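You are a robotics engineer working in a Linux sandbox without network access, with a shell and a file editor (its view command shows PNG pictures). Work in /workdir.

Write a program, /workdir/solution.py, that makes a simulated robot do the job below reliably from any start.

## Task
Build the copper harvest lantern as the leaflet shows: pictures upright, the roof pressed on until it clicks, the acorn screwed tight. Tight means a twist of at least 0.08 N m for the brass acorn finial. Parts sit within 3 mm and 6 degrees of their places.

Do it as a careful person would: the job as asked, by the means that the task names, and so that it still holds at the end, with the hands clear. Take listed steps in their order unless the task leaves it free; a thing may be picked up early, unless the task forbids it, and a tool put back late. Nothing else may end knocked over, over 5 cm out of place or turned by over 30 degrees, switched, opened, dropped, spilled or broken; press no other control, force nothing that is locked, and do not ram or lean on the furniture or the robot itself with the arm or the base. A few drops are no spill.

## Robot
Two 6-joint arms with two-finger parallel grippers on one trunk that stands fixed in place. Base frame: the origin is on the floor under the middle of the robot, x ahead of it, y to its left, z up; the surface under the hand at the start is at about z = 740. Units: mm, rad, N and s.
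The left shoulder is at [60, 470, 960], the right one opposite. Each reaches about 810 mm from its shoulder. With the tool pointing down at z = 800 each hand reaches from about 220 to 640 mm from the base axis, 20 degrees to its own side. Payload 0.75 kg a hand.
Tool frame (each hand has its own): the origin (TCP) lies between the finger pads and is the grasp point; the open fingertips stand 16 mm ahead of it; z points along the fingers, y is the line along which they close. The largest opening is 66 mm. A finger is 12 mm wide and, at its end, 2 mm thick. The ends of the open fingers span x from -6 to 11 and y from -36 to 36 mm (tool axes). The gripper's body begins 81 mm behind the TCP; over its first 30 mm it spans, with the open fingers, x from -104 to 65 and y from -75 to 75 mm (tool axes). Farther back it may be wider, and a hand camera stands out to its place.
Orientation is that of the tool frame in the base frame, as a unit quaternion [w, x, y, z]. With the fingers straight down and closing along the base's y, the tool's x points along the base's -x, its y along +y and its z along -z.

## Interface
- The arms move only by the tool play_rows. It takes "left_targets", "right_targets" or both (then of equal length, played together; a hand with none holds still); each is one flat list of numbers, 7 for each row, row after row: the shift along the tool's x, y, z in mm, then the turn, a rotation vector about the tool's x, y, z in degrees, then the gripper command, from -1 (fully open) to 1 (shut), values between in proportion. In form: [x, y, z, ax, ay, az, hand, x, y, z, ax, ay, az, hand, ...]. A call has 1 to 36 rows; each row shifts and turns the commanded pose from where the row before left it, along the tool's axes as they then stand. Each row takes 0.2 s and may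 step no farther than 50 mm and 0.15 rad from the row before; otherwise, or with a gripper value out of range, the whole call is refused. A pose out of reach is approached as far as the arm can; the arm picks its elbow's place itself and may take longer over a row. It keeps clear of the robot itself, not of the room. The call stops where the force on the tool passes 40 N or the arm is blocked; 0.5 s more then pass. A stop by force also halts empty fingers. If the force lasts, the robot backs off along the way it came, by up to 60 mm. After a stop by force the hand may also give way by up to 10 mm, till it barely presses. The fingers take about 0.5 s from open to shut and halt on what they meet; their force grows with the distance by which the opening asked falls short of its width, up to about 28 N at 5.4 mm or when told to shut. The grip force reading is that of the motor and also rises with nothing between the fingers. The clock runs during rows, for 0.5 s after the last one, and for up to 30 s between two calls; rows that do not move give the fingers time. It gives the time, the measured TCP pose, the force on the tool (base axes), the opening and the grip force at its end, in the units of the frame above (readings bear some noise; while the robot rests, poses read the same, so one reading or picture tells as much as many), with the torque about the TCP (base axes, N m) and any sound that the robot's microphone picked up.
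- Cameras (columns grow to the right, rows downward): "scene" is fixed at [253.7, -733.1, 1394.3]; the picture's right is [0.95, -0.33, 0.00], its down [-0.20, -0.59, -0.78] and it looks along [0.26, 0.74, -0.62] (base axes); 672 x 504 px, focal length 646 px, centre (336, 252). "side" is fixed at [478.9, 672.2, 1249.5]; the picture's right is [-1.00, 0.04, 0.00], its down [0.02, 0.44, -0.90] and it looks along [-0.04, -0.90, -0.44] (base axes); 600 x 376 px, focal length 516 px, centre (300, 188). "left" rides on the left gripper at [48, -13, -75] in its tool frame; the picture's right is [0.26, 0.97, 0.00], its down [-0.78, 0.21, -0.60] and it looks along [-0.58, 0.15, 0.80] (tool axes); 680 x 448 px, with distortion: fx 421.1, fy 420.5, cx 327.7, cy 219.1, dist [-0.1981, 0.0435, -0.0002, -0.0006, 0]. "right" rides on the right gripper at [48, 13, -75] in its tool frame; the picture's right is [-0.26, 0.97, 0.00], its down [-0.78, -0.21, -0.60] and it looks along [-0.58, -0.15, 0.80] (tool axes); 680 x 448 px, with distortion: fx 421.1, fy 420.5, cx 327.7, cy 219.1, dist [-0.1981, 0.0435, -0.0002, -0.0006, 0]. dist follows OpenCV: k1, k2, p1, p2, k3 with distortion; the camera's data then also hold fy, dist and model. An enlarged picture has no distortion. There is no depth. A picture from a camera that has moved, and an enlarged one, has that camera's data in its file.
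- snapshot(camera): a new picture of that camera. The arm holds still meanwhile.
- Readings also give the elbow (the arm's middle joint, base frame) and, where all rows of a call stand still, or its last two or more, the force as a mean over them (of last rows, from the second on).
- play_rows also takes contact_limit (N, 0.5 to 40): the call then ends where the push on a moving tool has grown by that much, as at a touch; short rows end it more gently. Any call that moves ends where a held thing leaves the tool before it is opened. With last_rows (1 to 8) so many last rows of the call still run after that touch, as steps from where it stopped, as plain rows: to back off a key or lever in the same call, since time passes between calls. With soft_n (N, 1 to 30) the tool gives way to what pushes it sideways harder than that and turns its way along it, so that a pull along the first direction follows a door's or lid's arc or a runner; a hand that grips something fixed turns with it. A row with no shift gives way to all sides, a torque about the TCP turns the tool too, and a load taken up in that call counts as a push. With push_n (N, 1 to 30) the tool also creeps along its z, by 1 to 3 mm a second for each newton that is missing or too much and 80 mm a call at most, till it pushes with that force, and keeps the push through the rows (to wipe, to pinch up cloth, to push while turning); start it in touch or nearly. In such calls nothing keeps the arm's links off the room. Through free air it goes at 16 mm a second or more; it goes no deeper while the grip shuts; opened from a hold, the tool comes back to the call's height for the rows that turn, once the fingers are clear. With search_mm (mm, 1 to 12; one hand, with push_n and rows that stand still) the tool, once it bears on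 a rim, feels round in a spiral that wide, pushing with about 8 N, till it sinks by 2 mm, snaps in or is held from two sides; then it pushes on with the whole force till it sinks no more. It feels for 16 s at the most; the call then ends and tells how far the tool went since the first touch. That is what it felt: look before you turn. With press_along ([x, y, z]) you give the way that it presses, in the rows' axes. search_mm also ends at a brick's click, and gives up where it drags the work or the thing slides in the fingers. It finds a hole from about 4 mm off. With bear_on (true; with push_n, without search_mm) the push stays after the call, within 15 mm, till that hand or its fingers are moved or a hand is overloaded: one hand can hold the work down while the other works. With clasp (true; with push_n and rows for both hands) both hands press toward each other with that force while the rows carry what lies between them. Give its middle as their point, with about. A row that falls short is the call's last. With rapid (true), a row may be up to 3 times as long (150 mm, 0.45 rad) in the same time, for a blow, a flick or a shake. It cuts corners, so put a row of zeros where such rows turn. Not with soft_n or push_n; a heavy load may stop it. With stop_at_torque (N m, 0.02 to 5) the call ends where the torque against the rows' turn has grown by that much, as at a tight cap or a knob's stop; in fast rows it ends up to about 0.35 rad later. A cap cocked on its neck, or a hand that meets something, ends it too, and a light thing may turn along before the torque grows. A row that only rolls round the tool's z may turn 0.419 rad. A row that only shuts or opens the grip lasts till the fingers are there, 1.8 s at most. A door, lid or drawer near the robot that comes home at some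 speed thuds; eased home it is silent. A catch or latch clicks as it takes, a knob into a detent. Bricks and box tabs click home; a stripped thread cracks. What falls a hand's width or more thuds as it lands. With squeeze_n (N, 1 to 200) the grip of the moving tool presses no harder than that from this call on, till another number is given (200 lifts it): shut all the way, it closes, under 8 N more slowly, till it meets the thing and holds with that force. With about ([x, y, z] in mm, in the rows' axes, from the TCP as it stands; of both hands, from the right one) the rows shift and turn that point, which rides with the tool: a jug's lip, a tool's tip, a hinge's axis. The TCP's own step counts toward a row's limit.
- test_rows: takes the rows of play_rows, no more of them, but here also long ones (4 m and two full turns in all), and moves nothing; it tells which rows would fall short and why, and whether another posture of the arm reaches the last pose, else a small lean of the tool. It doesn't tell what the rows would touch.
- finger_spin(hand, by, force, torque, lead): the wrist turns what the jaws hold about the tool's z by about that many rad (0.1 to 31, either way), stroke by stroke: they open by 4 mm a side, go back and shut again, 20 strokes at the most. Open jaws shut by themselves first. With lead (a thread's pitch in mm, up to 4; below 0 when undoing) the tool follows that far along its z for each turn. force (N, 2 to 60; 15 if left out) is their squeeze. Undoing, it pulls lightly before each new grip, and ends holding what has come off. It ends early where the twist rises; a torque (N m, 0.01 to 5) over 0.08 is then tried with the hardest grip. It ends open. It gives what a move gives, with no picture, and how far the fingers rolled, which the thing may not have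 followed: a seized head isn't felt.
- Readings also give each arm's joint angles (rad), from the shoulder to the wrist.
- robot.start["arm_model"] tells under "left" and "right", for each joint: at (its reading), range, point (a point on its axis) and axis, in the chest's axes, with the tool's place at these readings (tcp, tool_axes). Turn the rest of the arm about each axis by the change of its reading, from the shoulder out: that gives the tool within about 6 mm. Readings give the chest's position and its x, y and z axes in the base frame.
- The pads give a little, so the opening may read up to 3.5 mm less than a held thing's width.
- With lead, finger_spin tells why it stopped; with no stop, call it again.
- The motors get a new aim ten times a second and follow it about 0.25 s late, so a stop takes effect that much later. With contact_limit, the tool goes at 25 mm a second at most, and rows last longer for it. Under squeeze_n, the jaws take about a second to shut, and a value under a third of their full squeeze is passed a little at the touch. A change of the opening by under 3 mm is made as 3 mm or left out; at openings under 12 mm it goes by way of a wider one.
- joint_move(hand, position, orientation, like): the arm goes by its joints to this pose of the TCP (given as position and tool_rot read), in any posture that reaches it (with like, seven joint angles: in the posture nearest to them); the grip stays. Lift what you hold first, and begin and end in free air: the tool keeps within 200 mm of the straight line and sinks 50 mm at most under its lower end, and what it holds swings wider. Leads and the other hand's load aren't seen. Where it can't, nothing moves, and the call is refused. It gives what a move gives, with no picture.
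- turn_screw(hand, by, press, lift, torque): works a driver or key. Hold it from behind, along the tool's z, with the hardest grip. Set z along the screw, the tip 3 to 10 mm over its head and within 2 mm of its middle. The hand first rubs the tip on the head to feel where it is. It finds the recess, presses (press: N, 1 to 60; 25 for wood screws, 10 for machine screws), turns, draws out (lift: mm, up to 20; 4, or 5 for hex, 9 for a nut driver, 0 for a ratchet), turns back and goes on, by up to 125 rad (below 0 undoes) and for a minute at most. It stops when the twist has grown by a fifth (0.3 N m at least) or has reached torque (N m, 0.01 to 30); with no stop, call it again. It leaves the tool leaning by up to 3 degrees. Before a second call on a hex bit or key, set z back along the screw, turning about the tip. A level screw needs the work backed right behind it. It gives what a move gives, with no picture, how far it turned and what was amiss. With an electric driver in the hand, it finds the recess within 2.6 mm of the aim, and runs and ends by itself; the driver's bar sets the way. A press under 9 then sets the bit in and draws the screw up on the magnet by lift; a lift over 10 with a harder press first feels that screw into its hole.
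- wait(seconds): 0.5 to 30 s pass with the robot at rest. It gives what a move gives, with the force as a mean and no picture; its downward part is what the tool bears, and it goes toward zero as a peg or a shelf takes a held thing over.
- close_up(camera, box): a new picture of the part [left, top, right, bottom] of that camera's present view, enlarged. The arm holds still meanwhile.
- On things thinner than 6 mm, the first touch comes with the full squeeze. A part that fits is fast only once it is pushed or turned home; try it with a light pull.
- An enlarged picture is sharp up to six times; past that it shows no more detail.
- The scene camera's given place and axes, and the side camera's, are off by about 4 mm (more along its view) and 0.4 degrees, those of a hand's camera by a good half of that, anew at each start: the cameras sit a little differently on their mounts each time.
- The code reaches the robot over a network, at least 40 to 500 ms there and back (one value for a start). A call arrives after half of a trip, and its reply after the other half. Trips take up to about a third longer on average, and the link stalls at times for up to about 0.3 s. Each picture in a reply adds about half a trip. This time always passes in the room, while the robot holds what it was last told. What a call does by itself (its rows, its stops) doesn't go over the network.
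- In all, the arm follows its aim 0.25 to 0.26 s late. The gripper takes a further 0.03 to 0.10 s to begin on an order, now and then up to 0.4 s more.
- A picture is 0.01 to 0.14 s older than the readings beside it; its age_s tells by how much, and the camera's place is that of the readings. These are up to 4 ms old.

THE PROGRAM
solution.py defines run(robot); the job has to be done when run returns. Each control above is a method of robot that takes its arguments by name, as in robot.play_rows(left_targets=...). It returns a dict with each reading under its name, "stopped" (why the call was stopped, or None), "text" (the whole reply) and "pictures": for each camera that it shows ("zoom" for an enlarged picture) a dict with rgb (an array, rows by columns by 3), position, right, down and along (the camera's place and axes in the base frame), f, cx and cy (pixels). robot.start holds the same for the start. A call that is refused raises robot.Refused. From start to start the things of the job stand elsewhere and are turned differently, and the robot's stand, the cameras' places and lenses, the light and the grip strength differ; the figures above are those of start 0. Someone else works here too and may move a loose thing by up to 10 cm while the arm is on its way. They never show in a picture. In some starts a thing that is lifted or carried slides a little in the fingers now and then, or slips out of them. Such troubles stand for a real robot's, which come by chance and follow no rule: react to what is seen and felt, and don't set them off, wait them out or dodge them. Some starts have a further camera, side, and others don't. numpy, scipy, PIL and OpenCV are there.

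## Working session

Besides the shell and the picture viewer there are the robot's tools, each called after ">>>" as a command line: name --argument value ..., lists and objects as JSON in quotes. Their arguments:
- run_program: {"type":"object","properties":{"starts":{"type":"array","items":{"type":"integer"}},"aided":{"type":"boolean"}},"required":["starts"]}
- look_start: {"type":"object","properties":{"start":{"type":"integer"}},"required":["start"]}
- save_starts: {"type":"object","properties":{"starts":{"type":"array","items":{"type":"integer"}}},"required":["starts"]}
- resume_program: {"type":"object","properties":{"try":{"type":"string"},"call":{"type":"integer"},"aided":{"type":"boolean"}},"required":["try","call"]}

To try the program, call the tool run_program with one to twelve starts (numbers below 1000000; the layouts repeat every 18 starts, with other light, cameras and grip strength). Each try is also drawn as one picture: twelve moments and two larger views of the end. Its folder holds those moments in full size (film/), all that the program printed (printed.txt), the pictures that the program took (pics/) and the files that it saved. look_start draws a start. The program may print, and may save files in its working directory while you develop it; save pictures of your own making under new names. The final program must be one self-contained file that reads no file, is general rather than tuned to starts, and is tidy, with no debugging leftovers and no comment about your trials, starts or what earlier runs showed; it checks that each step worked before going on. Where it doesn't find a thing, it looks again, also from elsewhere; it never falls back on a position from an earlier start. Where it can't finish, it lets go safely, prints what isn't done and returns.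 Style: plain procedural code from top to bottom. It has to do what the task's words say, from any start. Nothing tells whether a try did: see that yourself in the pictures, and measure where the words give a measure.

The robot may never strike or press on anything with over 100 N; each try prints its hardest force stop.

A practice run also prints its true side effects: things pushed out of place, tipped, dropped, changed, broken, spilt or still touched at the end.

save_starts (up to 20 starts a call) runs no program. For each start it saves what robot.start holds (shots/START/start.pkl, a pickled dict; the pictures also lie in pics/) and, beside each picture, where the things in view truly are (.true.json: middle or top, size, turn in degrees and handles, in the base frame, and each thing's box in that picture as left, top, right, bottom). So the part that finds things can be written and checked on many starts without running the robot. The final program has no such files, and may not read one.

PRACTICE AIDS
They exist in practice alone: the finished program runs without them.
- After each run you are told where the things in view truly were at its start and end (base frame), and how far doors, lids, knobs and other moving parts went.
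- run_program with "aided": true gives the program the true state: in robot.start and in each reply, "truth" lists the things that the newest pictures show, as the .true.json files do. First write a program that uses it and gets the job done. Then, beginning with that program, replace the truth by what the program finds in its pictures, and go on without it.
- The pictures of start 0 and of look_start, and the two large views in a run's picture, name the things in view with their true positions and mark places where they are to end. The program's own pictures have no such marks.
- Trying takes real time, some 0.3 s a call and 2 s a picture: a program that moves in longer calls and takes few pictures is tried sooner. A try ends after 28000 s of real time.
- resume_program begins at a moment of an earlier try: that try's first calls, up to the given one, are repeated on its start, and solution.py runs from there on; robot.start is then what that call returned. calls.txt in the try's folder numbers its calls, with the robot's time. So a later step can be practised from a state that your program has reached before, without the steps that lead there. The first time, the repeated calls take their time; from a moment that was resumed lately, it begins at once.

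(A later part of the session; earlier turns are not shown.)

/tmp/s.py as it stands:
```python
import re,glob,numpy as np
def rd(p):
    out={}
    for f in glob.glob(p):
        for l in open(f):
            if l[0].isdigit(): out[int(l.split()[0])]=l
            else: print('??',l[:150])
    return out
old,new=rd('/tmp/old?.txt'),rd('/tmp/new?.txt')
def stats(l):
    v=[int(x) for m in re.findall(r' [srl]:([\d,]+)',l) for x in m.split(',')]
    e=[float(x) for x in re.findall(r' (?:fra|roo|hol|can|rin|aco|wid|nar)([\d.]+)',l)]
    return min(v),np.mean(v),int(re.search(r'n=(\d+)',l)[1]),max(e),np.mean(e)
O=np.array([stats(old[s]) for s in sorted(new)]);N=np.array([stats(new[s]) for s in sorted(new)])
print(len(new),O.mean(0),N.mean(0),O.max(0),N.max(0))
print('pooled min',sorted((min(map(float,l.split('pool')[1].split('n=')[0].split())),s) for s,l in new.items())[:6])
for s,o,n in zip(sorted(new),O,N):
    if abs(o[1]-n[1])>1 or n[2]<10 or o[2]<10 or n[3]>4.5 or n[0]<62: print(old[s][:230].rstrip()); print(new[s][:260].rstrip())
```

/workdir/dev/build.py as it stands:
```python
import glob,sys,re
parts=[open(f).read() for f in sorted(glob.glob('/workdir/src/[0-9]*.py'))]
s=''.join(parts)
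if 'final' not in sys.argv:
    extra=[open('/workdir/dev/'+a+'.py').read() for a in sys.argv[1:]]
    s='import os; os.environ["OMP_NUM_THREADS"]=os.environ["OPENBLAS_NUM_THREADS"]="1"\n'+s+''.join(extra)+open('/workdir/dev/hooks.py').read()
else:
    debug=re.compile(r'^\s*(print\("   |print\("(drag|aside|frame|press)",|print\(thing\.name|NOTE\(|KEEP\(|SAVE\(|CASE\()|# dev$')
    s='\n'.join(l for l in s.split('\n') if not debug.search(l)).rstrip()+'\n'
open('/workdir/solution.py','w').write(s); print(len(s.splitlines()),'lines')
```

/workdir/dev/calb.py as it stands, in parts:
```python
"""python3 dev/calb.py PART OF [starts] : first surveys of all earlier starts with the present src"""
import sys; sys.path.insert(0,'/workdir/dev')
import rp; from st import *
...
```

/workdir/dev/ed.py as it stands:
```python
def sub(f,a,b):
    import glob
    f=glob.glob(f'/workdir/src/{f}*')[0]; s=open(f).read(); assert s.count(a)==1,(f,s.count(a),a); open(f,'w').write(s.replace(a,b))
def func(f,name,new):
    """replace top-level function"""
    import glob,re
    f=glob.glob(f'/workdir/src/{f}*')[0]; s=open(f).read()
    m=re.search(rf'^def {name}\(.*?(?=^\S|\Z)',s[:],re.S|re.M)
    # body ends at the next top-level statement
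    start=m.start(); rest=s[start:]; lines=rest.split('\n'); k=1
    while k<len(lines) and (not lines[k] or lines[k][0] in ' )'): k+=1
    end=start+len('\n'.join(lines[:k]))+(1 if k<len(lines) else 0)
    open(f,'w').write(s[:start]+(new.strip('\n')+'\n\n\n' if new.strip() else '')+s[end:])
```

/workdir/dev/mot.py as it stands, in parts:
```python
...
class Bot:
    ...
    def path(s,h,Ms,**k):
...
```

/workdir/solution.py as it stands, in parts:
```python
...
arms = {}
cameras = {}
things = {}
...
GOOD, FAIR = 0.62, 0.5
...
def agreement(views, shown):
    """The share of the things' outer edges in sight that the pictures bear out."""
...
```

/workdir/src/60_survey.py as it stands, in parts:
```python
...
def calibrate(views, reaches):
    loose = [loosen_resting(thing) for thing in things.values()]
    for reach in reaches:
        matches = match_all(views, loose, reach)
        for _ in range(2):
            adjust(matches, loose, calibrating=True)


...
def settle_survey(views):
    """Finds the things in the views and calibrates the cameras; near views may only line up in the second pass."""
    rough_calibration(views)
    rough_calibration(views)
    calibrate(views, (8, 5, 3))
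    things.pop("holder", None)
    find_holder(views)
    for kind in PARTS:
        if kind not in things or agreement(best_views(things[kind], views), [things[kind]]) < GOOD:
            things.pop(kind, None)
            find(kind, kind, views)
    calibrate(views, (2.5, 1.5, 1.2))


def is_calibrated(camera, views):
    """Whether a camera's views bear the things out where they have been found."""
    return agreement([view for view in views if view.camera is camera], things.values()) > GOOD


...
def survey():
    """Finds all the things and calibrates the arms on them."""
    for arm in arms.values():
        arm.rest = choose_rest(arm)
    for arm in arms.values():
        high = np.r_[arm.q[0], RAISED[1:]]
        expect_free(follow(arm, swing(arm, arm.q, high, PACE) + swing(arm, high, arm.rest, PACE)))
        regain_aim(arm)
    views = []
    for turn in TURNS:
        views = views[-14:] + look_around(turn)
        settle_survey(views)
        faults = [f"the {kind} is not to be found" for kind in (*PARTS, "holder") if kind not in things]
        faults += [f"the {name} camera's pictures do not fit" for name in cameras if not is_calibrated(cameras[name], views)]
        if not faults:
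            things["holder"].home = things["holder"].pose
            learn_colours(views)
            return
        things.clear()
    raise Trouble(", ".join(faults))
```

View /tmp/m.png

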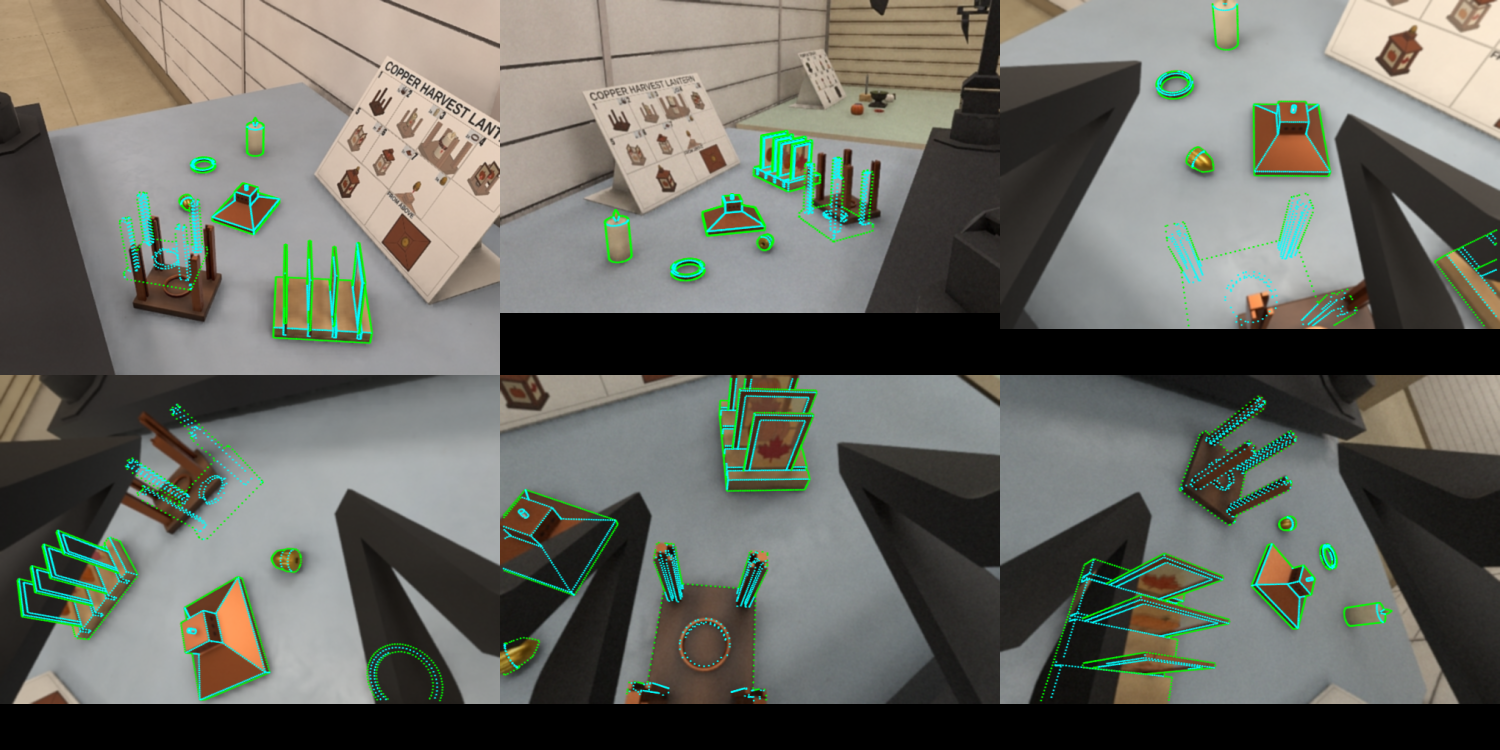

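```bash
cd /workdir && cat > /tmp/e.py <<'EOF'
import sys; sys.path.insert(0,'/workdir/dev')
from ed import *
sub('60','''    calibrate(views, (2.5, 1.5, 1.2))
''','''    calibrate(views, (5, 3, 2.5, 1.5, 1.2))
''')
EOF
python3 /tmp/e.py; (python3 dev/calb.py 0 2 > /tmp/new0.txt 2>&1 & python3 dev/calb.py 1 2 > /tmp/new1.txt 2>&1; wait) ; python3 /tmp/s.py
```

```text
Still running in the background as job /tmp/bash_jobs.1000/8937c9c765c8 (pid 8400).
```

```bash
cat /tmp/bash_jobs.1000/8937c9c765c8/stdout
```

```text
79 [76.02531646 88.05244123  9.98734177  1.58481013  0.68537271] [76.69620253 88.50090416 10.          2.48734177  0.78696203] [85.         91.21428571 10.          3.6         1.65      ] [88.         91.78571429 10.         75.8         8.38      ]
pooled min [(0.75, 22), (0.76, 42), (0.78, 50), (0.8, 123), (0.81, 49), (0.81, 58)]
34 13s s:88 r:87,94,80,80,77,80 l:86,86,86,92,85,96 s:89 n=10 off[1.9 2.2] fra0.4/-0.4 roo0.8/0.3 hol0.7/-0.2 wid1.0/0.2 wid0.2/-0.2 nar0.4/-0.1 nar0.3/-0.7 can0.5 rin0.7 aco0.7
34 18s s:93 r:86,94,83,92,77,90 l:85,87,85,94,86,95 s:89 pool 0.93 0.88 0.90 0.89 n=10 off[2.14 1.53] fra0.4/-0.4 roo1.0/0.3 hol0.7/-0.2 wid0.4/-0.2 wid0.3/-0.2 nar0.3/-0.1 nar0.5/-0.2 can1.0 rin1.0 aco0.8
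40 12s s:94 r:90,95,90,91,88,80 l:96,89,92,84,93,96 s:90 n=10 off[-2.32 -2.29] fra0.1/0.4 roo0.4/-0.1 hol0.4/-0.5 wid3.6/0.3 wid0.8/-0.3 nar0.5/-0.3 nar0.1/-0.1 can0.4 rin1.0 aco0.8
40 17s s:96 r:91,95,93,92,88,83 l:97,89,93,90,91,96 s:91 pool 0.96 0.91 0.93 0.91 n=10 off[-2.71 -2.26] fra0.1/0.4 roo0.4/-0.1 hol0.3/-0.5 wid0.4/-0.4 wid0.8/-0.3 nar0.5/-0.3 nar0.1/-0.1 can0.4 rin0.9 aco0.8
44 10s s:89 r:74,84,83,87,85,74 l:81,90,87,85,93,88 s:91 n=10 off[-2.85 -1.56] fra1.5/0.1 roo0.4/0.2 hol0.5/0.2 wid0.2/0.5 wid0.1/0.4 nar0.1/0.5 nar0.2/0.5 can0.6 rin0.1 aco0.6
44 15s s:90 r:75,89,86,91,86,77 l:84,91,89,91,94,96 s:91 pool 0.90 0.86 0.92 0.91 n=10 off[-4.   -1.47] fra0.4/-0.2 roo0.5/0.2 hol2.0/0.3 wid0.2/0.5 wid0.1/0.4 nar0.0/0.6 nar0.2/0.4 can0.7 rin0.1 aco0.6
50 14s s:93 r:77,94,90,95,82,79 l:96,86,89,92,90,57 s:91 n=9 off[-7.11  4.24] roo1.0/-0.1 hol2.5/0.3 wid0.2/0.4 wid0.8/0.2 nar0.9/0.5 nar0.4/0.4 can0.7 rin0.4 aco1.6
50 21s s:84 r:81,95,92,95,87,79 l:80,72,69,73,90,91 s:78 pool 0.84 0.90 0.79 0.78 n=10 off[-7.51  4.44] roo0.9/-0.1 hol2.4/0.3 wid0.7/0.2 wid0.3/0.4 nar0.8/0.4 nar0.3/0.4 fra75.8/1.8 can0.6 rin0.3 aco1.7
52 12s s:93 r:88,96,83,80,78,88 l:83,89,86,95,86,95 s:89 n=10 off[1.43 0.68] fra0.4/-0.4 roo0.9/0.2 hol0.7/-0.2 wid0.3/0.3 wid0.3/-0.2 nar0.3/-0.1 nar0.3/-0.3 can0.6 rin0.7 aco0.8
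52 19s s:93 r:89,96,83,91,78,91 l:83,89,87,95,86,96 s:90 pool 0.93 0.89 0.91 0.90 n=10 off[1.57 0.7 ] fra0.3/-0.4 roo0.8/0.2 hol0.7/-0.2 wid0.4/-0.2 wid0.3/-0.1 nar0.2/-0.2 nar0.4/-0.2 can0.8 rin0.9 aco1.0
124 17s s:92 r:89,96,81,79,78,80 l:86,88,89,93,89,95 s:93 n=10 off[3.16 5.67] fra0.1/-0.3 roo0.2/0.4 hol0.6/-0.1 wid1.0/0.6 wid0.1/-0.1 nar0.4/0.1 nar0.1/-0.6 can0.2 rin0.2 aco1.2
124 21s s:95 r:90,96,83,92,77,91 l:85,88,89,95,90,95 s:95 pool 0.95 0.89 0.92 0.95 n=10 off[2.09 3.86] fra0.2/-0.3 roo0.4/0.3 hol0.5/-0.2 wid0.2/-0.1 wid0.2/-0.1 nar0.3/-0.1 nar0.5/-0.1 can0.7 rin0.5 aco1.0
135 15s s:89 r:84,90,90,86,65,86 l:87,74,77,86,83,86 s:91 n=10 off[-0.   -2.32] fra0.7/-0.1 roo0.9/0.3 hol0.6/-0.5 wid0.5/-0.5 wid0.2/-0.5 nar0.4/-0.4 nar0.3/-0.5 can0.7 rin1.0 aco1.4
135 19s s:89 r:88,89,91,89,67,88 l:86,74,78,88,84,94 s:91 pool 0.89 0.87 0.85 0.91 n=10 off[ 0.08 -1.88] fra1.1/-0.0 roo0.5/0.3 hol0.2/-0.4 wid0.5/-0.4 wid0.3/-0.6 nar0.6/-0.3 nar0.1/-0.4 can0.1 rin1.0 aco1.6
138 11s s:94 r:82,89,86,89,81,79 l:76,16,18,23,20,88 s:93 n=10 off[ 1.62 -6.35] fra0.7/-0.0 roo2.1/-0.7 hol0.1/-0.0 wid1.2/0.0 wid0.2/-0.1 nar0.1/-0.0 nar0.6/-0.4 can1.6 rin3.1 aco1.7
138 13s s:94 r:44,90,88,89,81,80 l:86,90,90,92,87,88 s:94 pool 0.94 0.84 0.90 0.94 n=10 off[-0.21 -4.1 ] fra0.9/-0.1 roo2.0/-0.6 hol0.2/0.1 wid1.0/0.0 wid0.1/0.1 nar0.2/0.1 nar0.1/0.0 can1.5 rin2.0 aco0.9
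```

```bash
cd /workdir && cat > /tmp/e.py <<'EOF'
import sys; sys.path.insert(0,'/workdir/dev')
from ed import *
func('60','is_calibrated','''
def is_calibrated(arm, views):
    """Whether the views of an arm's camera bear the things out where they have been found."""
    return agreement([view for view in views if view.camera is arm], things.values()) > GOOD
''')
sub('60','''[f"the {name} camera's pictures do not fit" for name in cameras if not is_calibrated(cameras[name], views)]''','''[f"the {arm.name} arm is not calibrated" for arm in arms.values() if not is_calibrated(arm, views)]''')
EOF
python3 /tmp/e.py; python3 dev/build.py final; python3 dev/lint.py; diff keep/final_045.py solution.py; cp solution.py keep/final_048.py; cp -r src keep/src_048; md5sum solution.py
```

```text
2495 lines
unused top: []
meet_robot shadows {'robot'}
attrs never read: []
1266c1266
< def first_calibration(views):
---
> def rough_calibration(views):
1284a1285,1286
>     for view in views:
>         view.play, view.pose = unknown(*VIEW_PLAY), camera_pose(view)
1288,1290c1290,1292
<     first_calibration(views)
<     for view in views:
<         view.play, view.pose = unknown(*VIEW_PLAY), camera_pose(view)
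---
>     """Finds the things in the views and calibrates the cameras; near views may only line up in the second pass."""
>     rough_calibration(views)
>     rough_calibration(views)
1298c1300,1305
<     calibrate(views, (2.5, 1.5, 1.2))
---
>     calibrate(views, (5, 3, 2.5, 1.5, 1.2))
> 
> 
> def is_calibrated(arm, views):
>     """Whether the views of an arm's camera bear the things out where they have been found."""
>     return agreement([view for view in views if view.camera is arm], things.values()) > GOOD
1329,1330c1336,1338
<         missing = [kind for kind in (*PARTS, "holder") if kind not in things]
<         if not missing:
---
>         faults = [f"the {kind} is not to be found" for kind in (*PARTS, "holder") if kind not in things]
>         faults += [f"the {arm.name} arm is not calibrated" for arm in arms.values() if not is_calibrated(arm, views)]
>         if not faults:
1335c1343
<     raise Trouble(f"not found: {', '.join(missing)}")
---
>     raise Trouble(", ".join(faults))
f67ee399c81d5af233d9f4177c4218bc  solution.py
```

>>> run_program --starts '[138,144,145,146,147,148,149,150,151,152,153,154]'

```text
start 138: the program ran to its end; ended at 1121 s after 749 calls; force stops 0; side effects: none; picture: runs/049_start138/film.png
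truly, at the start (base frame, mm): copper lantern frame middle [252.0, 204.0, 804.0], turned -33.0 degrees; slim flameless candle middle [456.0, 231.0, 787.0], turned -135.0 degrees; red berry ring middle [601.0, 304.0, 746.0], turned 2.0 degrees; wide pumpkin pane middle [448.0, 12.0, 803.0], turned -93.0 degrees; wide pumpkin pane middle [372.0, 15.0, 803.0], turned -93.0 degrees; narrow leaf pane middle [410.0, 13.0, 803.0], turned -93.0 degrees; narrow leaf pane middle [334.0, 17.0, 803.0], turned -93.0 degrees; copper lantern roof middle [369.0, 450.0, 772.0], turned -173.0 degrees; brass acorn finial middle [596.0, 72.0, 752.0], turned 97.0 degrees; pane holder middle [393.0, 14.0, 752.0], turned -93.0 degrees
truly, at the end (base frame, mm): copper lantern frame middle [291.0, 209.0, 804.0], turned -36.0 degrees; slim flameless candle middle [290.0, 209.0, 803.0], turned -137.0 degrees; red berry ring middle [291.0, 209.0, 768.0], turned -159.0 degrees; wide pumpkin pane middle [269.0, 180.0, 811.0], turned 144.0 degrees; wide pumpkin pane middle [312.0, 238.0, 811.0], turned 144.0 degrees; narrow leaf pane middle [252.0, 238.0, 811.0], turned -126.0 degrees; narrow leaf pane middle [330.0, 181.0, 811.0], turned -126.0 degrees; copper lantern roof middle [291.0, 209.0, 894.0], turned 144.0 degrees; brass acorn finial middle [291.0, 209.0, 936.0], turned 111.0 degrees
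Trouble: the frame is not where it was.
The lantern is built.

start 144: the program ran to its end; ended at 1383 s after 819 calls; force stops 0; side effects: none; picture: runs/049_start144/film.png
truly, at the start (base frame, mm): copper lantern frame middle [433.0, -64.0, 804.0], turned -108.0 degrees; slim flameless candle middle [303.0, -191.0, 787.0], turned 74.0 degrees; red berry ring middle [483.0, 68.0, 746.0], turned 41.0 degrees; wide pumpkin pane middle [543.0, -274.0, 803.0], turned -110.0 degrees; wide pumpkin pane middle [471.0, -248.0, 803.0], turned -110.0 degrees; narrow leaf pane middle [507.0, -261.0, 803.0], turned -110.0 degrees; narrow leaf pane middle [436.0, -234.0, 803.0], turned -110.0 degrees; copper lantern roof middle [625.0, 83.0, 772.0], turned -98.0 degrees; brass acorn finial middle [638.0, -207.0, 752.0], turned 47.0 degrees; pane holder middle [491.0, -255.0, 752.0], turned -110.0 degrees
truly, at the end (base frame, mm): copper lantern frame middle [303.0, -35.0, 804.0], turned -120.0 degrees; slim flameless candle middle [303.0, -35.0, 803.0], turned -162.0 degrees; red berry ring middle [303.0, -35.0, 768.0], turned -78.0 degrees; wide pumpkin pane middle [334.0, -52.0, 811.0], turned 60.0 degrees; wide pumpkin pane middle [272.0, -16.0, 811.0], turned -120.0 degrees; narrow leaf pane middle [278.0, -76.0, 811.0], turned -30.0 degrees; narrow leaf pane middle [327.0, 6.0, 811.0], turned -30.0 degrees; copper lantern roof middle [303.0, -35.0, 894.0], turned -120.0 degrees; brass acorn finial middle [303.0, -35.0, 936.0], turned 80.0 degrees
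The lantern is built.

start 145: the program ran to its end; ended at 1598 s after 946 calls; force stops 0; side effects: none; picture: runs/049_start145/film.png
truly, at the start (base frame, mm): copper lantern frame middle [458.0, 52.0, 804.0], turned -42.0 degrees; slim flameless candle middle [276.0, 93.0, 787.0], turned -42.0 degrees; red berry ring middle [551.0, 213.0, 746.0], turned 6.0 degrees; wide pumpkin pane middle [588.0, -102.0, 803.0], turned -81.0 degrees; wide pumpkin pane middle [513.0, -113.0, 803.0], turned -81.0 degrees; narrow leaf pane middle [550.0, -107.0, 803.0], turned -81.0 degrees; narrow leaf pane middle [475.0, -119.0, 803.0], turned -81.0 degrees; copper lantern roof middle [536.0, 405.0, 772.0], turned -162.0 degrees; brass acorn finial middle [579.0, 22.0, 752.0], turned 39.0 degrees; pane holder middle [534.0, -110.0, 752.0], turned -81.0 degrees
truly, at the end (base frame, mm): copper lantern frame middle [298.0, -24.0, 804.0], turned -44.0 degrees; slim flameless candle middle [298.0, -24.0, 803.0], turned -15.0 degrees; red berry ring middle [298.0, -24.0, 768.0], turned -81.0 degrees; wide pumpkin pane middle [273.0, -50.0, 811.0], turned 136.0 degrees; wide pumpkin pane middle [323.0, 3.0, 811.0], turned -44.0 degrees; narrow leaf pane middle [333.0, -56.0, 811.0], turned 46.0 degrees; narrow leaf pane middle [263.0, 10.0, 811.0], turned 46.0 degrees; copper lantern roof middle [298.0, -24.0, 894.0], turned 136.0 degrees; brass acorn finial middle [298.0, -24.0, 936.0], turned -103.0 degrees
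Trouble: the ring is not where it was.
The lantern is built.

start 146: the program ran to its end; ended at 1185 s after 819 calls; force stops 0; side effects: none; picture: runs/049_start146/film.png
truly, at the start (base frame, mm): copper lantern frame middle [476.0, 32.0, 804.0], turned 67.0 degrees; slim flameless candle middle [333.0, 217.0, 787.0], turned -83.0 degrees; red berry ring middle [333.0, -15.0, 746.0], turned -74.0 degrees; wide pumpkin pane middle [471.0, -141.0, 803.0], turned -97.0 degrees; wide pumpkin pane middle [396.0, -133.0, 803.0], turned -97.0 degrees; narrow leaf pane middle [433.0, -137.0, 803.0], turned -97.0 degrees; narrow leaf pane middle [358.0, -128.0, 803.0], turned -97.0 degrees; copper lantern roof middle [485.0, 267.0, 772.0], turned 151.0 degrees; brass acorn finial middle [574.0, -119.0, 752.0], turned 55.0 degrees; pane holder middle [417.0, -135.0, 752.0], turned -97.0 degrees
truly, at the end (base frame, mm): copper lantern frame middle [287.0, -26.0, 804.0], turned 55.0 degrees; slim flameless candle middle [286.0, -26.0, 803.0], turned -32.0 degrees; red berry ring middle [287.0, -27.0, 768.0], turned -26.0 degrees; wide pumpkin pane middle [257.0, -5.0, 811.0], turned 55.0 degrees; wide pumpkin pane middle [316.0, -47.0, 811.0], turned -125.0 degrees; narrow leaf pane middle [259.0, -65.0, 811.0], turned -35.0 degrees; narrow leaf pane middle [314.0, 14.0, 811.0], turned 145.0 degrees; copper lantern roof middle [287.0, -26.0, 894.0], turned 55.0 degrees; brass acorn finial middle [287.0, -26.0, 936.0], turned 9.0 degrees
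The lantern is built.

start 147: the program ran to its end; ended at 1281 s after 827 calls; force stops 0; side effects: none; picture: runs/049_start147/film.png
truly, at the start (base frame, mm): copper lantern frame middle [329.0, 78.0, 804.0], turned 114.0 degrees; slim flameless candle middle [545.0, -132.0, 787.0], turned 30.0 degrees; red berry ring middle [403.0, -146.0, 746.0], turned -143.0 degrees; wide pumpkin pane middle [606.0, -299.0, 803.0], turned -99.0 degrees; wide pumpkin pane middle [531.0, -288.0, 803.0], turned -99.0 degrees; narrow leaf pane middle [568.0, -293.0, 803.0], turned -99.0 degrees; narrow leaf pane middle [493.0, -282.0, 803.0], turned -99.0 degrees; copper lantern roof middle [556.0, 107.0, 772.0], turned -75.0 degrees; brass acorn finial middle [464.0, -45.0, 752.0], turned -86.0 degrees; pane holder middle [551.0, -291.0, 752.0], turned -99.0 degrees
truly, at the end (base frame, mm): copper lantern frame middle [295.0, -12.0, 804.0], turned 112.0 degrees; slim flameless candle middle [295.0, -12.0, 803.0], turned 88.0 degrees; red berry ring middle [295.0, -12.0, 768.0], turned 43.0 degrees; wide pumpkin pane middle [261.0, -26.0, 811.0], turned -68.0 degrees; wide pumpkin pane middle [329.0, 1.0, 811.0], turned -68.0 degrees; narrow leaf pane middle [313.0, -56.0, 811.0], turned 22.0 degrees; narrow leaf pane middle [277.0, 33.0, 811.0], turned 22.0 degrees; copper lantern roof middle [295.0, -12.0, 894.0], turned -68.0 degrees; brass acorn finial middle [295.0, -12.0, 936.0], turned 90.0 degrees
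The lantern is built.

start 148: the program ran to its end; ended at 1438 s after 948 calls; force stops 0; side effects: none; picture: runs/049_start148/film.png
truly, at the start (base frame, mm): copper lantern frame middle [586.0, -120.0, 804.0], turned 34.0 degrees; slim flameless candle middle [446.0, -115.0, 787.0], turned -41.0 degrees; red berry ring middle [356.0, 189.0, 746.0], turned -36.0 degrees; wide pumpkin pane middle [579.0, -284.0, 803.0], turned -74.0 degrees; wide pumpkin pane middle [506.0, -304.0, 803.0], turned -74.0 degrees; narrow leaf pane middle [542.0, -294.0, 803.0], turned -74.0 degrees; narrow leaf pane middle [469.0, -315.0, 803.0], turned -74.0 degrees; copper lantern roof middle [541.0, 175.0, 772.0], turned 152.0 degrees; brass acorn finial middle [418.0, 7.0, 752.0], turned -177.0 degrees; pane holder middle [526.0, -299.0, 752.0], turned -74.0 degrees
truly, at the end (base frame, mm): copper lantern frame middle [297.0, -51.0, 804.0], turned 18.0 degrees; slim flameless candle middle [297.0, -52.0, 803.0], turned -18.0 degrees; red berry ring middle [298.0, -53.0, 768.0], turned 2.0 degrees; wide pumpkin pane middle [287.0, -16.0, 811.0], turned 18.0 degrees; wide pumpkin pane middle [308.0, -85.0, 811.0], turned 18.0 degrees; narrow leaf pane middle [251.0, -66.0, 811.0], turned -72.0 degrees; narrow leaf pane middle [343.0, -36.0, 811.0], turned -72.0 degrees; copper lantern roof middle [297.0, -51.0, 894.0], turned -162.0 degrees; brass acorn finial middle [297.0, -51.0, 936.0], turned 167.0 degrees
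Trouble: the left arm finds no clear way.
Trouble: the left arm finds no clear way.
Trouble: the left hand cannot reach that far.
The lantern is built.

start 149: the program ran to its end; ended at 1252 s after 892 calls; force stops 0; side effects: none; picture: runs/049_start149/film.png
truly, at the start (base frame, mm): copper lantern frame middle [407.0, 41.0, 804.0], turned -132.0 degrees; slim flameless candle middle [601.0, -100.0, 787.0], turned 83.0 degrees; red berry ring middle [374.0, 259.0, 746.0], turned -169.0 degrees; wide pumpkin pane middle [448.0, -189.0, 803.0], turned -115.0 degrees; wide pumpkin pane middle [379.0, -157.0, 803.0], turned -115.0 degrees; narrow leaf pane middle [413.0, -173.0, 803.0], turned -115.0 degrees; narrow leaf pane middle [344.0, -141.0, 803.0], turned -115.0 degrees; copper lantern roof middle [608.0, 277.0, 772.0], turned 67.0 degrees; brass acorn finial middle [576.0, 42.0, 752.0], turned -139.0 degrees; pane holder middle [398.0, -166.0, 752.0], turned -115.0 degrees
truly, at the end (base frame, mm): copper lantern frame middle [313.0, -1.0, 804.0], turned -154.0 degrees; slim flameless candle middle [313.0, -1.0, 803.0], turned -23.0 degrees; red berry ring middle [313.0, -1.0, 768.0], turned 161.0 degrees; wide pumpkin pane middle [329.0, -34.0, 811.0], turned -154.0 degrees; wide pumpkin pane middle [297.0, 31.0, 811.0], turned -154.0 degrees; narrow leaf pane middle [269.0, -23.0, 811.0], turned -64.0 degrees; narrow leaf pane middle [355.0, 20.0, 811.0], turned 116.0 degrees; copper lantern roof middle [313.0, -1.0, 894.0], turned 26.0 degrees; brass acorn finial middle [313.0, -1.0, 936.0], turned -68.0 degrees
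The lantern is built.

start 150: the program ran to its end; ended at 1748 s after 1026 calls; force stops 0; side effects: none; picture: runs/049_start150/film.png
truly, at the start (base frame, mm): copper lantern frame middle [501.0, 47.0, 804.0], turned -84.0 degrees; slim flameless candle middle [566.0, -207.0, 787.0], turned 51.0 degrees; red berry ring middle [495.0, 190.0, 746.0], turned -21.0 degrees; wide pumpkin pane middle [457.0, -183.0, 803.0], turned -77.0 degrees; wide pumpkin pane middle [383.0, -200.0, 803.0], turned -77.0 degrees; narrow leaf pane middle [420.0, -192.0, 803.0], turned -77.0 degrees; narrow leaf pane middle [346.0, -209.0, 803.0], turned -77.0 degrees; copper lantern roof middle [360.0, 67.0, 772.0], turned 82.0 degrees; brass acorn finial middle [430.0, -75.0, 752.0], turned -124.0 degrees; pane holder middle [403.0, -196.0, 752.0], turned -77.0 degrees
truly, at the end (base frame, mm): copper lantern frame middle [276.0, -17.0, 804.0], turned -108.0 degrees; slim flameless candle middle [277.0, -17.0, 803.0], turned 81.0 degrees; red berry ring middle [276.0, -17.0, 768.0], turned -117.0 degrees; wide pumpkin pane middle [242.0, -6.0, 811.0], turned 72.0 degrees; wide pumpkin pane middle [311.0, -28.0, 811.0], turned 72.0 degrees; narrow leaf pane middle [262.0, -63.0, 811.0], turned -18.0 degrees; narrow leaf pane middle [291.0, 28.0, 811.0], turned -18.0 degrees; copper lantern roof middle [276.0, -17.0, 894.0], turned 72.0 degrees; brass acorn finial middle [276.0, -17.0, 936.0], turned -39.0 degrees
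Trouble: a move was stopped: stopped in row 4 (left hand): the held thing left the tool; the commanded pose is now the measured one.
Trouble: a move was stopped: stopped in row 6 (right hand): the held thing left the tool; the commanded pose is now the measured one.
The lantern is built.

start 151: the program ran to its end; ended at 1502 s after 910 calls; force stops 0; side effects: none; picture: runs/049_start151/film.png
truly, at the start (base frame, mm): copper lantern frame middle [331.0, 145.0, 804.0], turned 14.0 degrees; slim flameless candle middle [593.0, 433.0, 787.0], turned 77.0 degrees; red berry ring middle [382.0, 301.0, 746.0], turned -141.0 degrees; wide pumpkin pane middle [531.0, -104.0, 803.0], turned -124.0 degrees; wide pumpkin pane middle [468.0, -61.0, 803.0], turned -124.0 degrees; narrow leaf pane middle [499.0, -82.0, 803.0], turned -124.0 degrees; narrow leaf pane middle [437.0, -39.0, 803.0], turned -124.0 degrees; copper lantern roof middle [554.0, 260.0, 772.0], turned -117.0 degrees; brass acorn finial middle [597.0, 118.0, 752.0], turned -15.0 degrees; pane holder middle [485.0, -73.0, 752.0], turned -124.0 degrees
truly, at the end (base frame, mm): copper lantern frame middle [291.0, -13.0, 804.0], turned 7.0 degrees; slim flameless candle middle [291.0, -14.0, 803.0], turned -93.0 degrees; red berry ring middle [291.0, -13.0, 768.0], turned -75.0 degrees; wide pumpkin pane middle [296.0, -48.0, 811.0], turned -173.0 degrees; wide pumpkin pane middle [287.0, 23.0, 811.0], turned -173.0 degrees; narrow leaf pane middle [243.0, -18.0, 811.0], turned -83.0 degrees; narrow leaf pane middle [339.0, -7.0, 811.0], turned -83.0 degrees; copper lantern roof middle [291.0, -13.0, 894.0], turned 7.0 degrees; brass acorn finial middle [291.0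, -13.0, 936.0], turned -134.0 degrees
Trouble: a move was stopped: stopped in row 5 (left hand): the held thing left the tool; the commanded pose is now the measured one.
The lantern is built.

start 152: the program ran to its end; ended at 1483 s after 873 calls; force stops 0; side effects: none; picture: runs/049_start152/film.png
truly, at the start (base frame, mm): copper lantern frame middle [641.0, 336.0, 804.0], turned 30.0 degrees; slim flameless candle middle [640.0, -31.0, 787.0], turned 99.0 degrees; red berry ring middle [454.0, 206.0, 746.0], turned -143.0 degrees; wide pumpkin pane middle [533.0, -150.0, 803.0], turned -92.0 degrees; wide pumpkin pane middle [457.0, -148.0, 803.0], turned -92.0 degrees; narrow leaf pane middle [495.0, -149.0, 803.0], turned -92.0 degrees; narrow leaf pane middle [419.0, -147.0, 803.0], turned -92.0 degrees; copper lantern roof middle [382.0, 51.0, 772.0], turned -4.0 degrees; brass acorn finial middle [371.0, 248.0, 752.0], turned 92.0 degrees; pane holder middle [479.0, -148.0, 752.0], turned -92.0 degrees
truly, at the end (base frame, mm): copper lantern frame middle [294.0, -15.0, 804.0], turned 13.0 degrees; slim flameless candle middle [294.0, -15.0, 803.0], turned -13.0 degrees; red berry ring middle [293.0, -15.0, 768.0], turned 136.0 degrees; wide pumpkin pane middle [303.0, -50.0, 811.0], turned 13.0 degrees; wide pumpkin pane middle [286.0, 20.0, 811.0], turned 13.0 degrees; narrow leaf pane middle [248.0, -27.0, 811.0], turned -77.0 degrees; narrow leaf pane middle [341.0, -4.0, 811.0], turned 103.0 degrees; copper lantern roof middle [294.0, -15.0, 894.0], turned -166.0 degrees; brass acorn finial middle [294.0, -15.0, 936.0], turned -89.0 degrees
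The lantern is built.

start 153: the program ran to its end; ended at 1373 s after 884 calls; force stops 0; side effects: none; picture: runs/049_start153/film.png
truly, at the start (base frame, mm): copper lantern frame middle [356.0, 41.0, 804.0], turned 162.0 degrees; slim flameless candle middle [510.0, 150.0, 787.0], turned 163.0 degrees; red berry ring middle [305.0, 226.0, 746.0], turned -93.0 degrees; wide pumpkin pane middle [632.0, -29.0, 803.0], turned -105.0 degrees; wide pumpkin pane middle [559.0, -9.0, 803.0], turned -105.0 degrees; narrow leaf pane middle [596.0, -19.0, 803.0], turned -105.0 degrees; narrow leaf pane middle [522.0, 1.0, 803.0], turned -105.0 degrees; copper lantern roof middle [502.0, 301.0, 772.0], turned 78.0 degrees; brass acorn finial middle [540.0, -179.0, 752.0], turned -154.0 degrees; pane holder middle [579.0, -15.0, 752.0], turned -105.0 degrees
truly, at the end (base frame, mm): copper lantern frame middle [290.0, -104.0, 804.0], turned 157.0 degrees; slim flameless candle middle [290.0, -104.0, 803.0], turned -100.0 degrees; red berry ring middle [290.0, -104.0, 768.0], turned -150.0 degrees; wide pumpkin pane middle [276.0, -137.0, 811.0], turned 157.0 degrees; wide pumpkin pane middle [303.0, -71.0, 811.0], turned 157.0 degrees; narrow leaf pane middle [246.0, -85.0, 811.0], turned -113.0 degrees; narrow leaf pane middle [334.0, -122.0, 811.0], turned 67.0 degrees; copper lantern roof middle [290.0, -104.0, 894.0], turned 157.0 degrees; brass acorn finial middle [290.0, -104.0, 936.0], turned 126.0 degrees
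The lantern is built.

start 154: the program ran to its end; ended at 1375 s after 943 calls; force stops 0; side effects: none; picture: runs/049_start154/film.png
truly, at the start (base frame, mm): copper lantern frame middle [550.0, -1.0, 804.0], turned -77.0 degrees; slim flameless candle middle [424.0, 32.0, 787.0], turned 144.0 degrees; red berry ring middle [435.0, 136.0, 746.0], turned -27.0 degrees; wide pumpkin pane middle [481.0, -189.0, 803.0], turned -75.0 degrees; wide pumpkin pane middle [407.0, -209.0, 803.0], turned -75.0 degrees; narrow leaf pane middle [444.0, -199.0, 803.0], turned -75.0 degrees; narrow leaf pane middle [371.0, -219.0, 803.0], turned -75.0 degrees; copper lantern roof middle [504.0, 331.0, 772.0], turned -144.0 degrees; brass acorn finial middle [358.0, -66.0, 752.0], turned -127.0 degrees; pane holder middle [428.0, -203.0, 752.0], turned -75.0 degrees; lantern leaflet middle [759.0, 139.0, 873.0], turned -97.0 degrees
truly, at the end (base frame, mm): copper lantern frame middle [295.0, -32.0, 804.0], turned -96.0 degrees; slim flameless candle middle [295.0, -33.0, 803.0], turned 53.0 degrees; red berry ring middle [295.0, -31.0, 768.0], turned 47.0 degrees; wide pumpkin pane middle [259.0, -29.0, 811.0], turned 84.0 degrees; wide pumpkin pane middle [331.0, -37.0, 811.0], turned -96.0 degrees; narrow leaf pane middle [290.0, -80.0, 811.0], turned -6.0 degrees; narrow leaf pane middle [300.0, 15.0, 811.0], turned -6.0 degrees; copper lantern roof middle [295.0, -32.0, 894.0], turned 84.0 degrees; brass acorn finial middle [295.0, -32.0, 936.0], turned 122.0 degrees
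Trouble: a move was stopped: stopped in row 5 (left hand): the held thing left the tool; the commanded pose is now the measured one.
The lantern is built.
```

View /workdir/runs/049_start148/film.png

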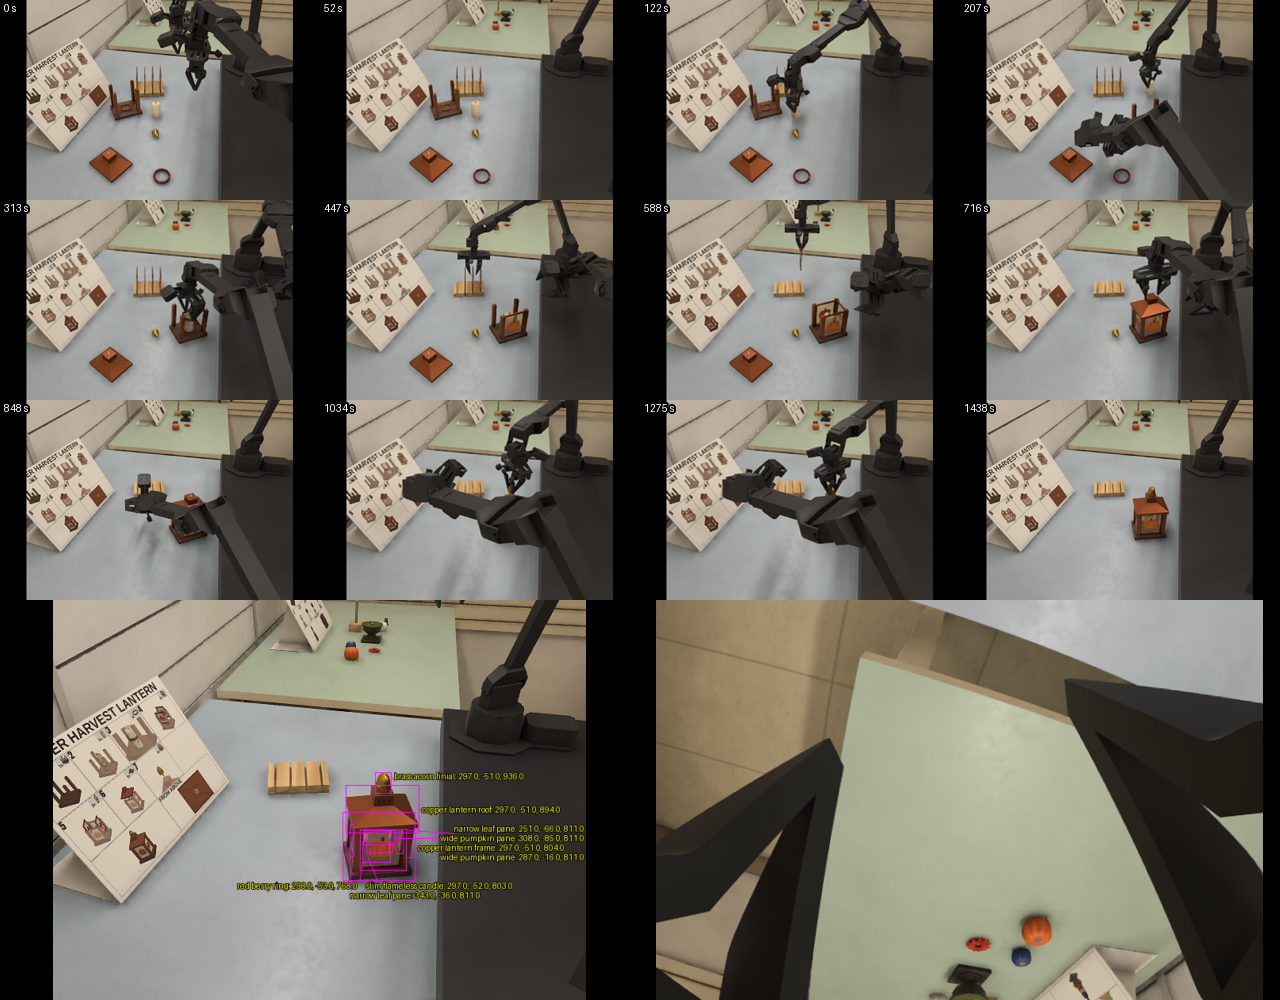

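```bash
cd /workdir && md5sum solution.py; tail -5 runs/049_start148/printed.txt
```

```text
f67ee399c81d5af233d9f4177c4218bc  solution.py
Trouble: the left arm finds no clear way.
Trouble: the left arm finds no clear way.
Trouble: the left hand cannot reach that far.
The lantern is built.
```

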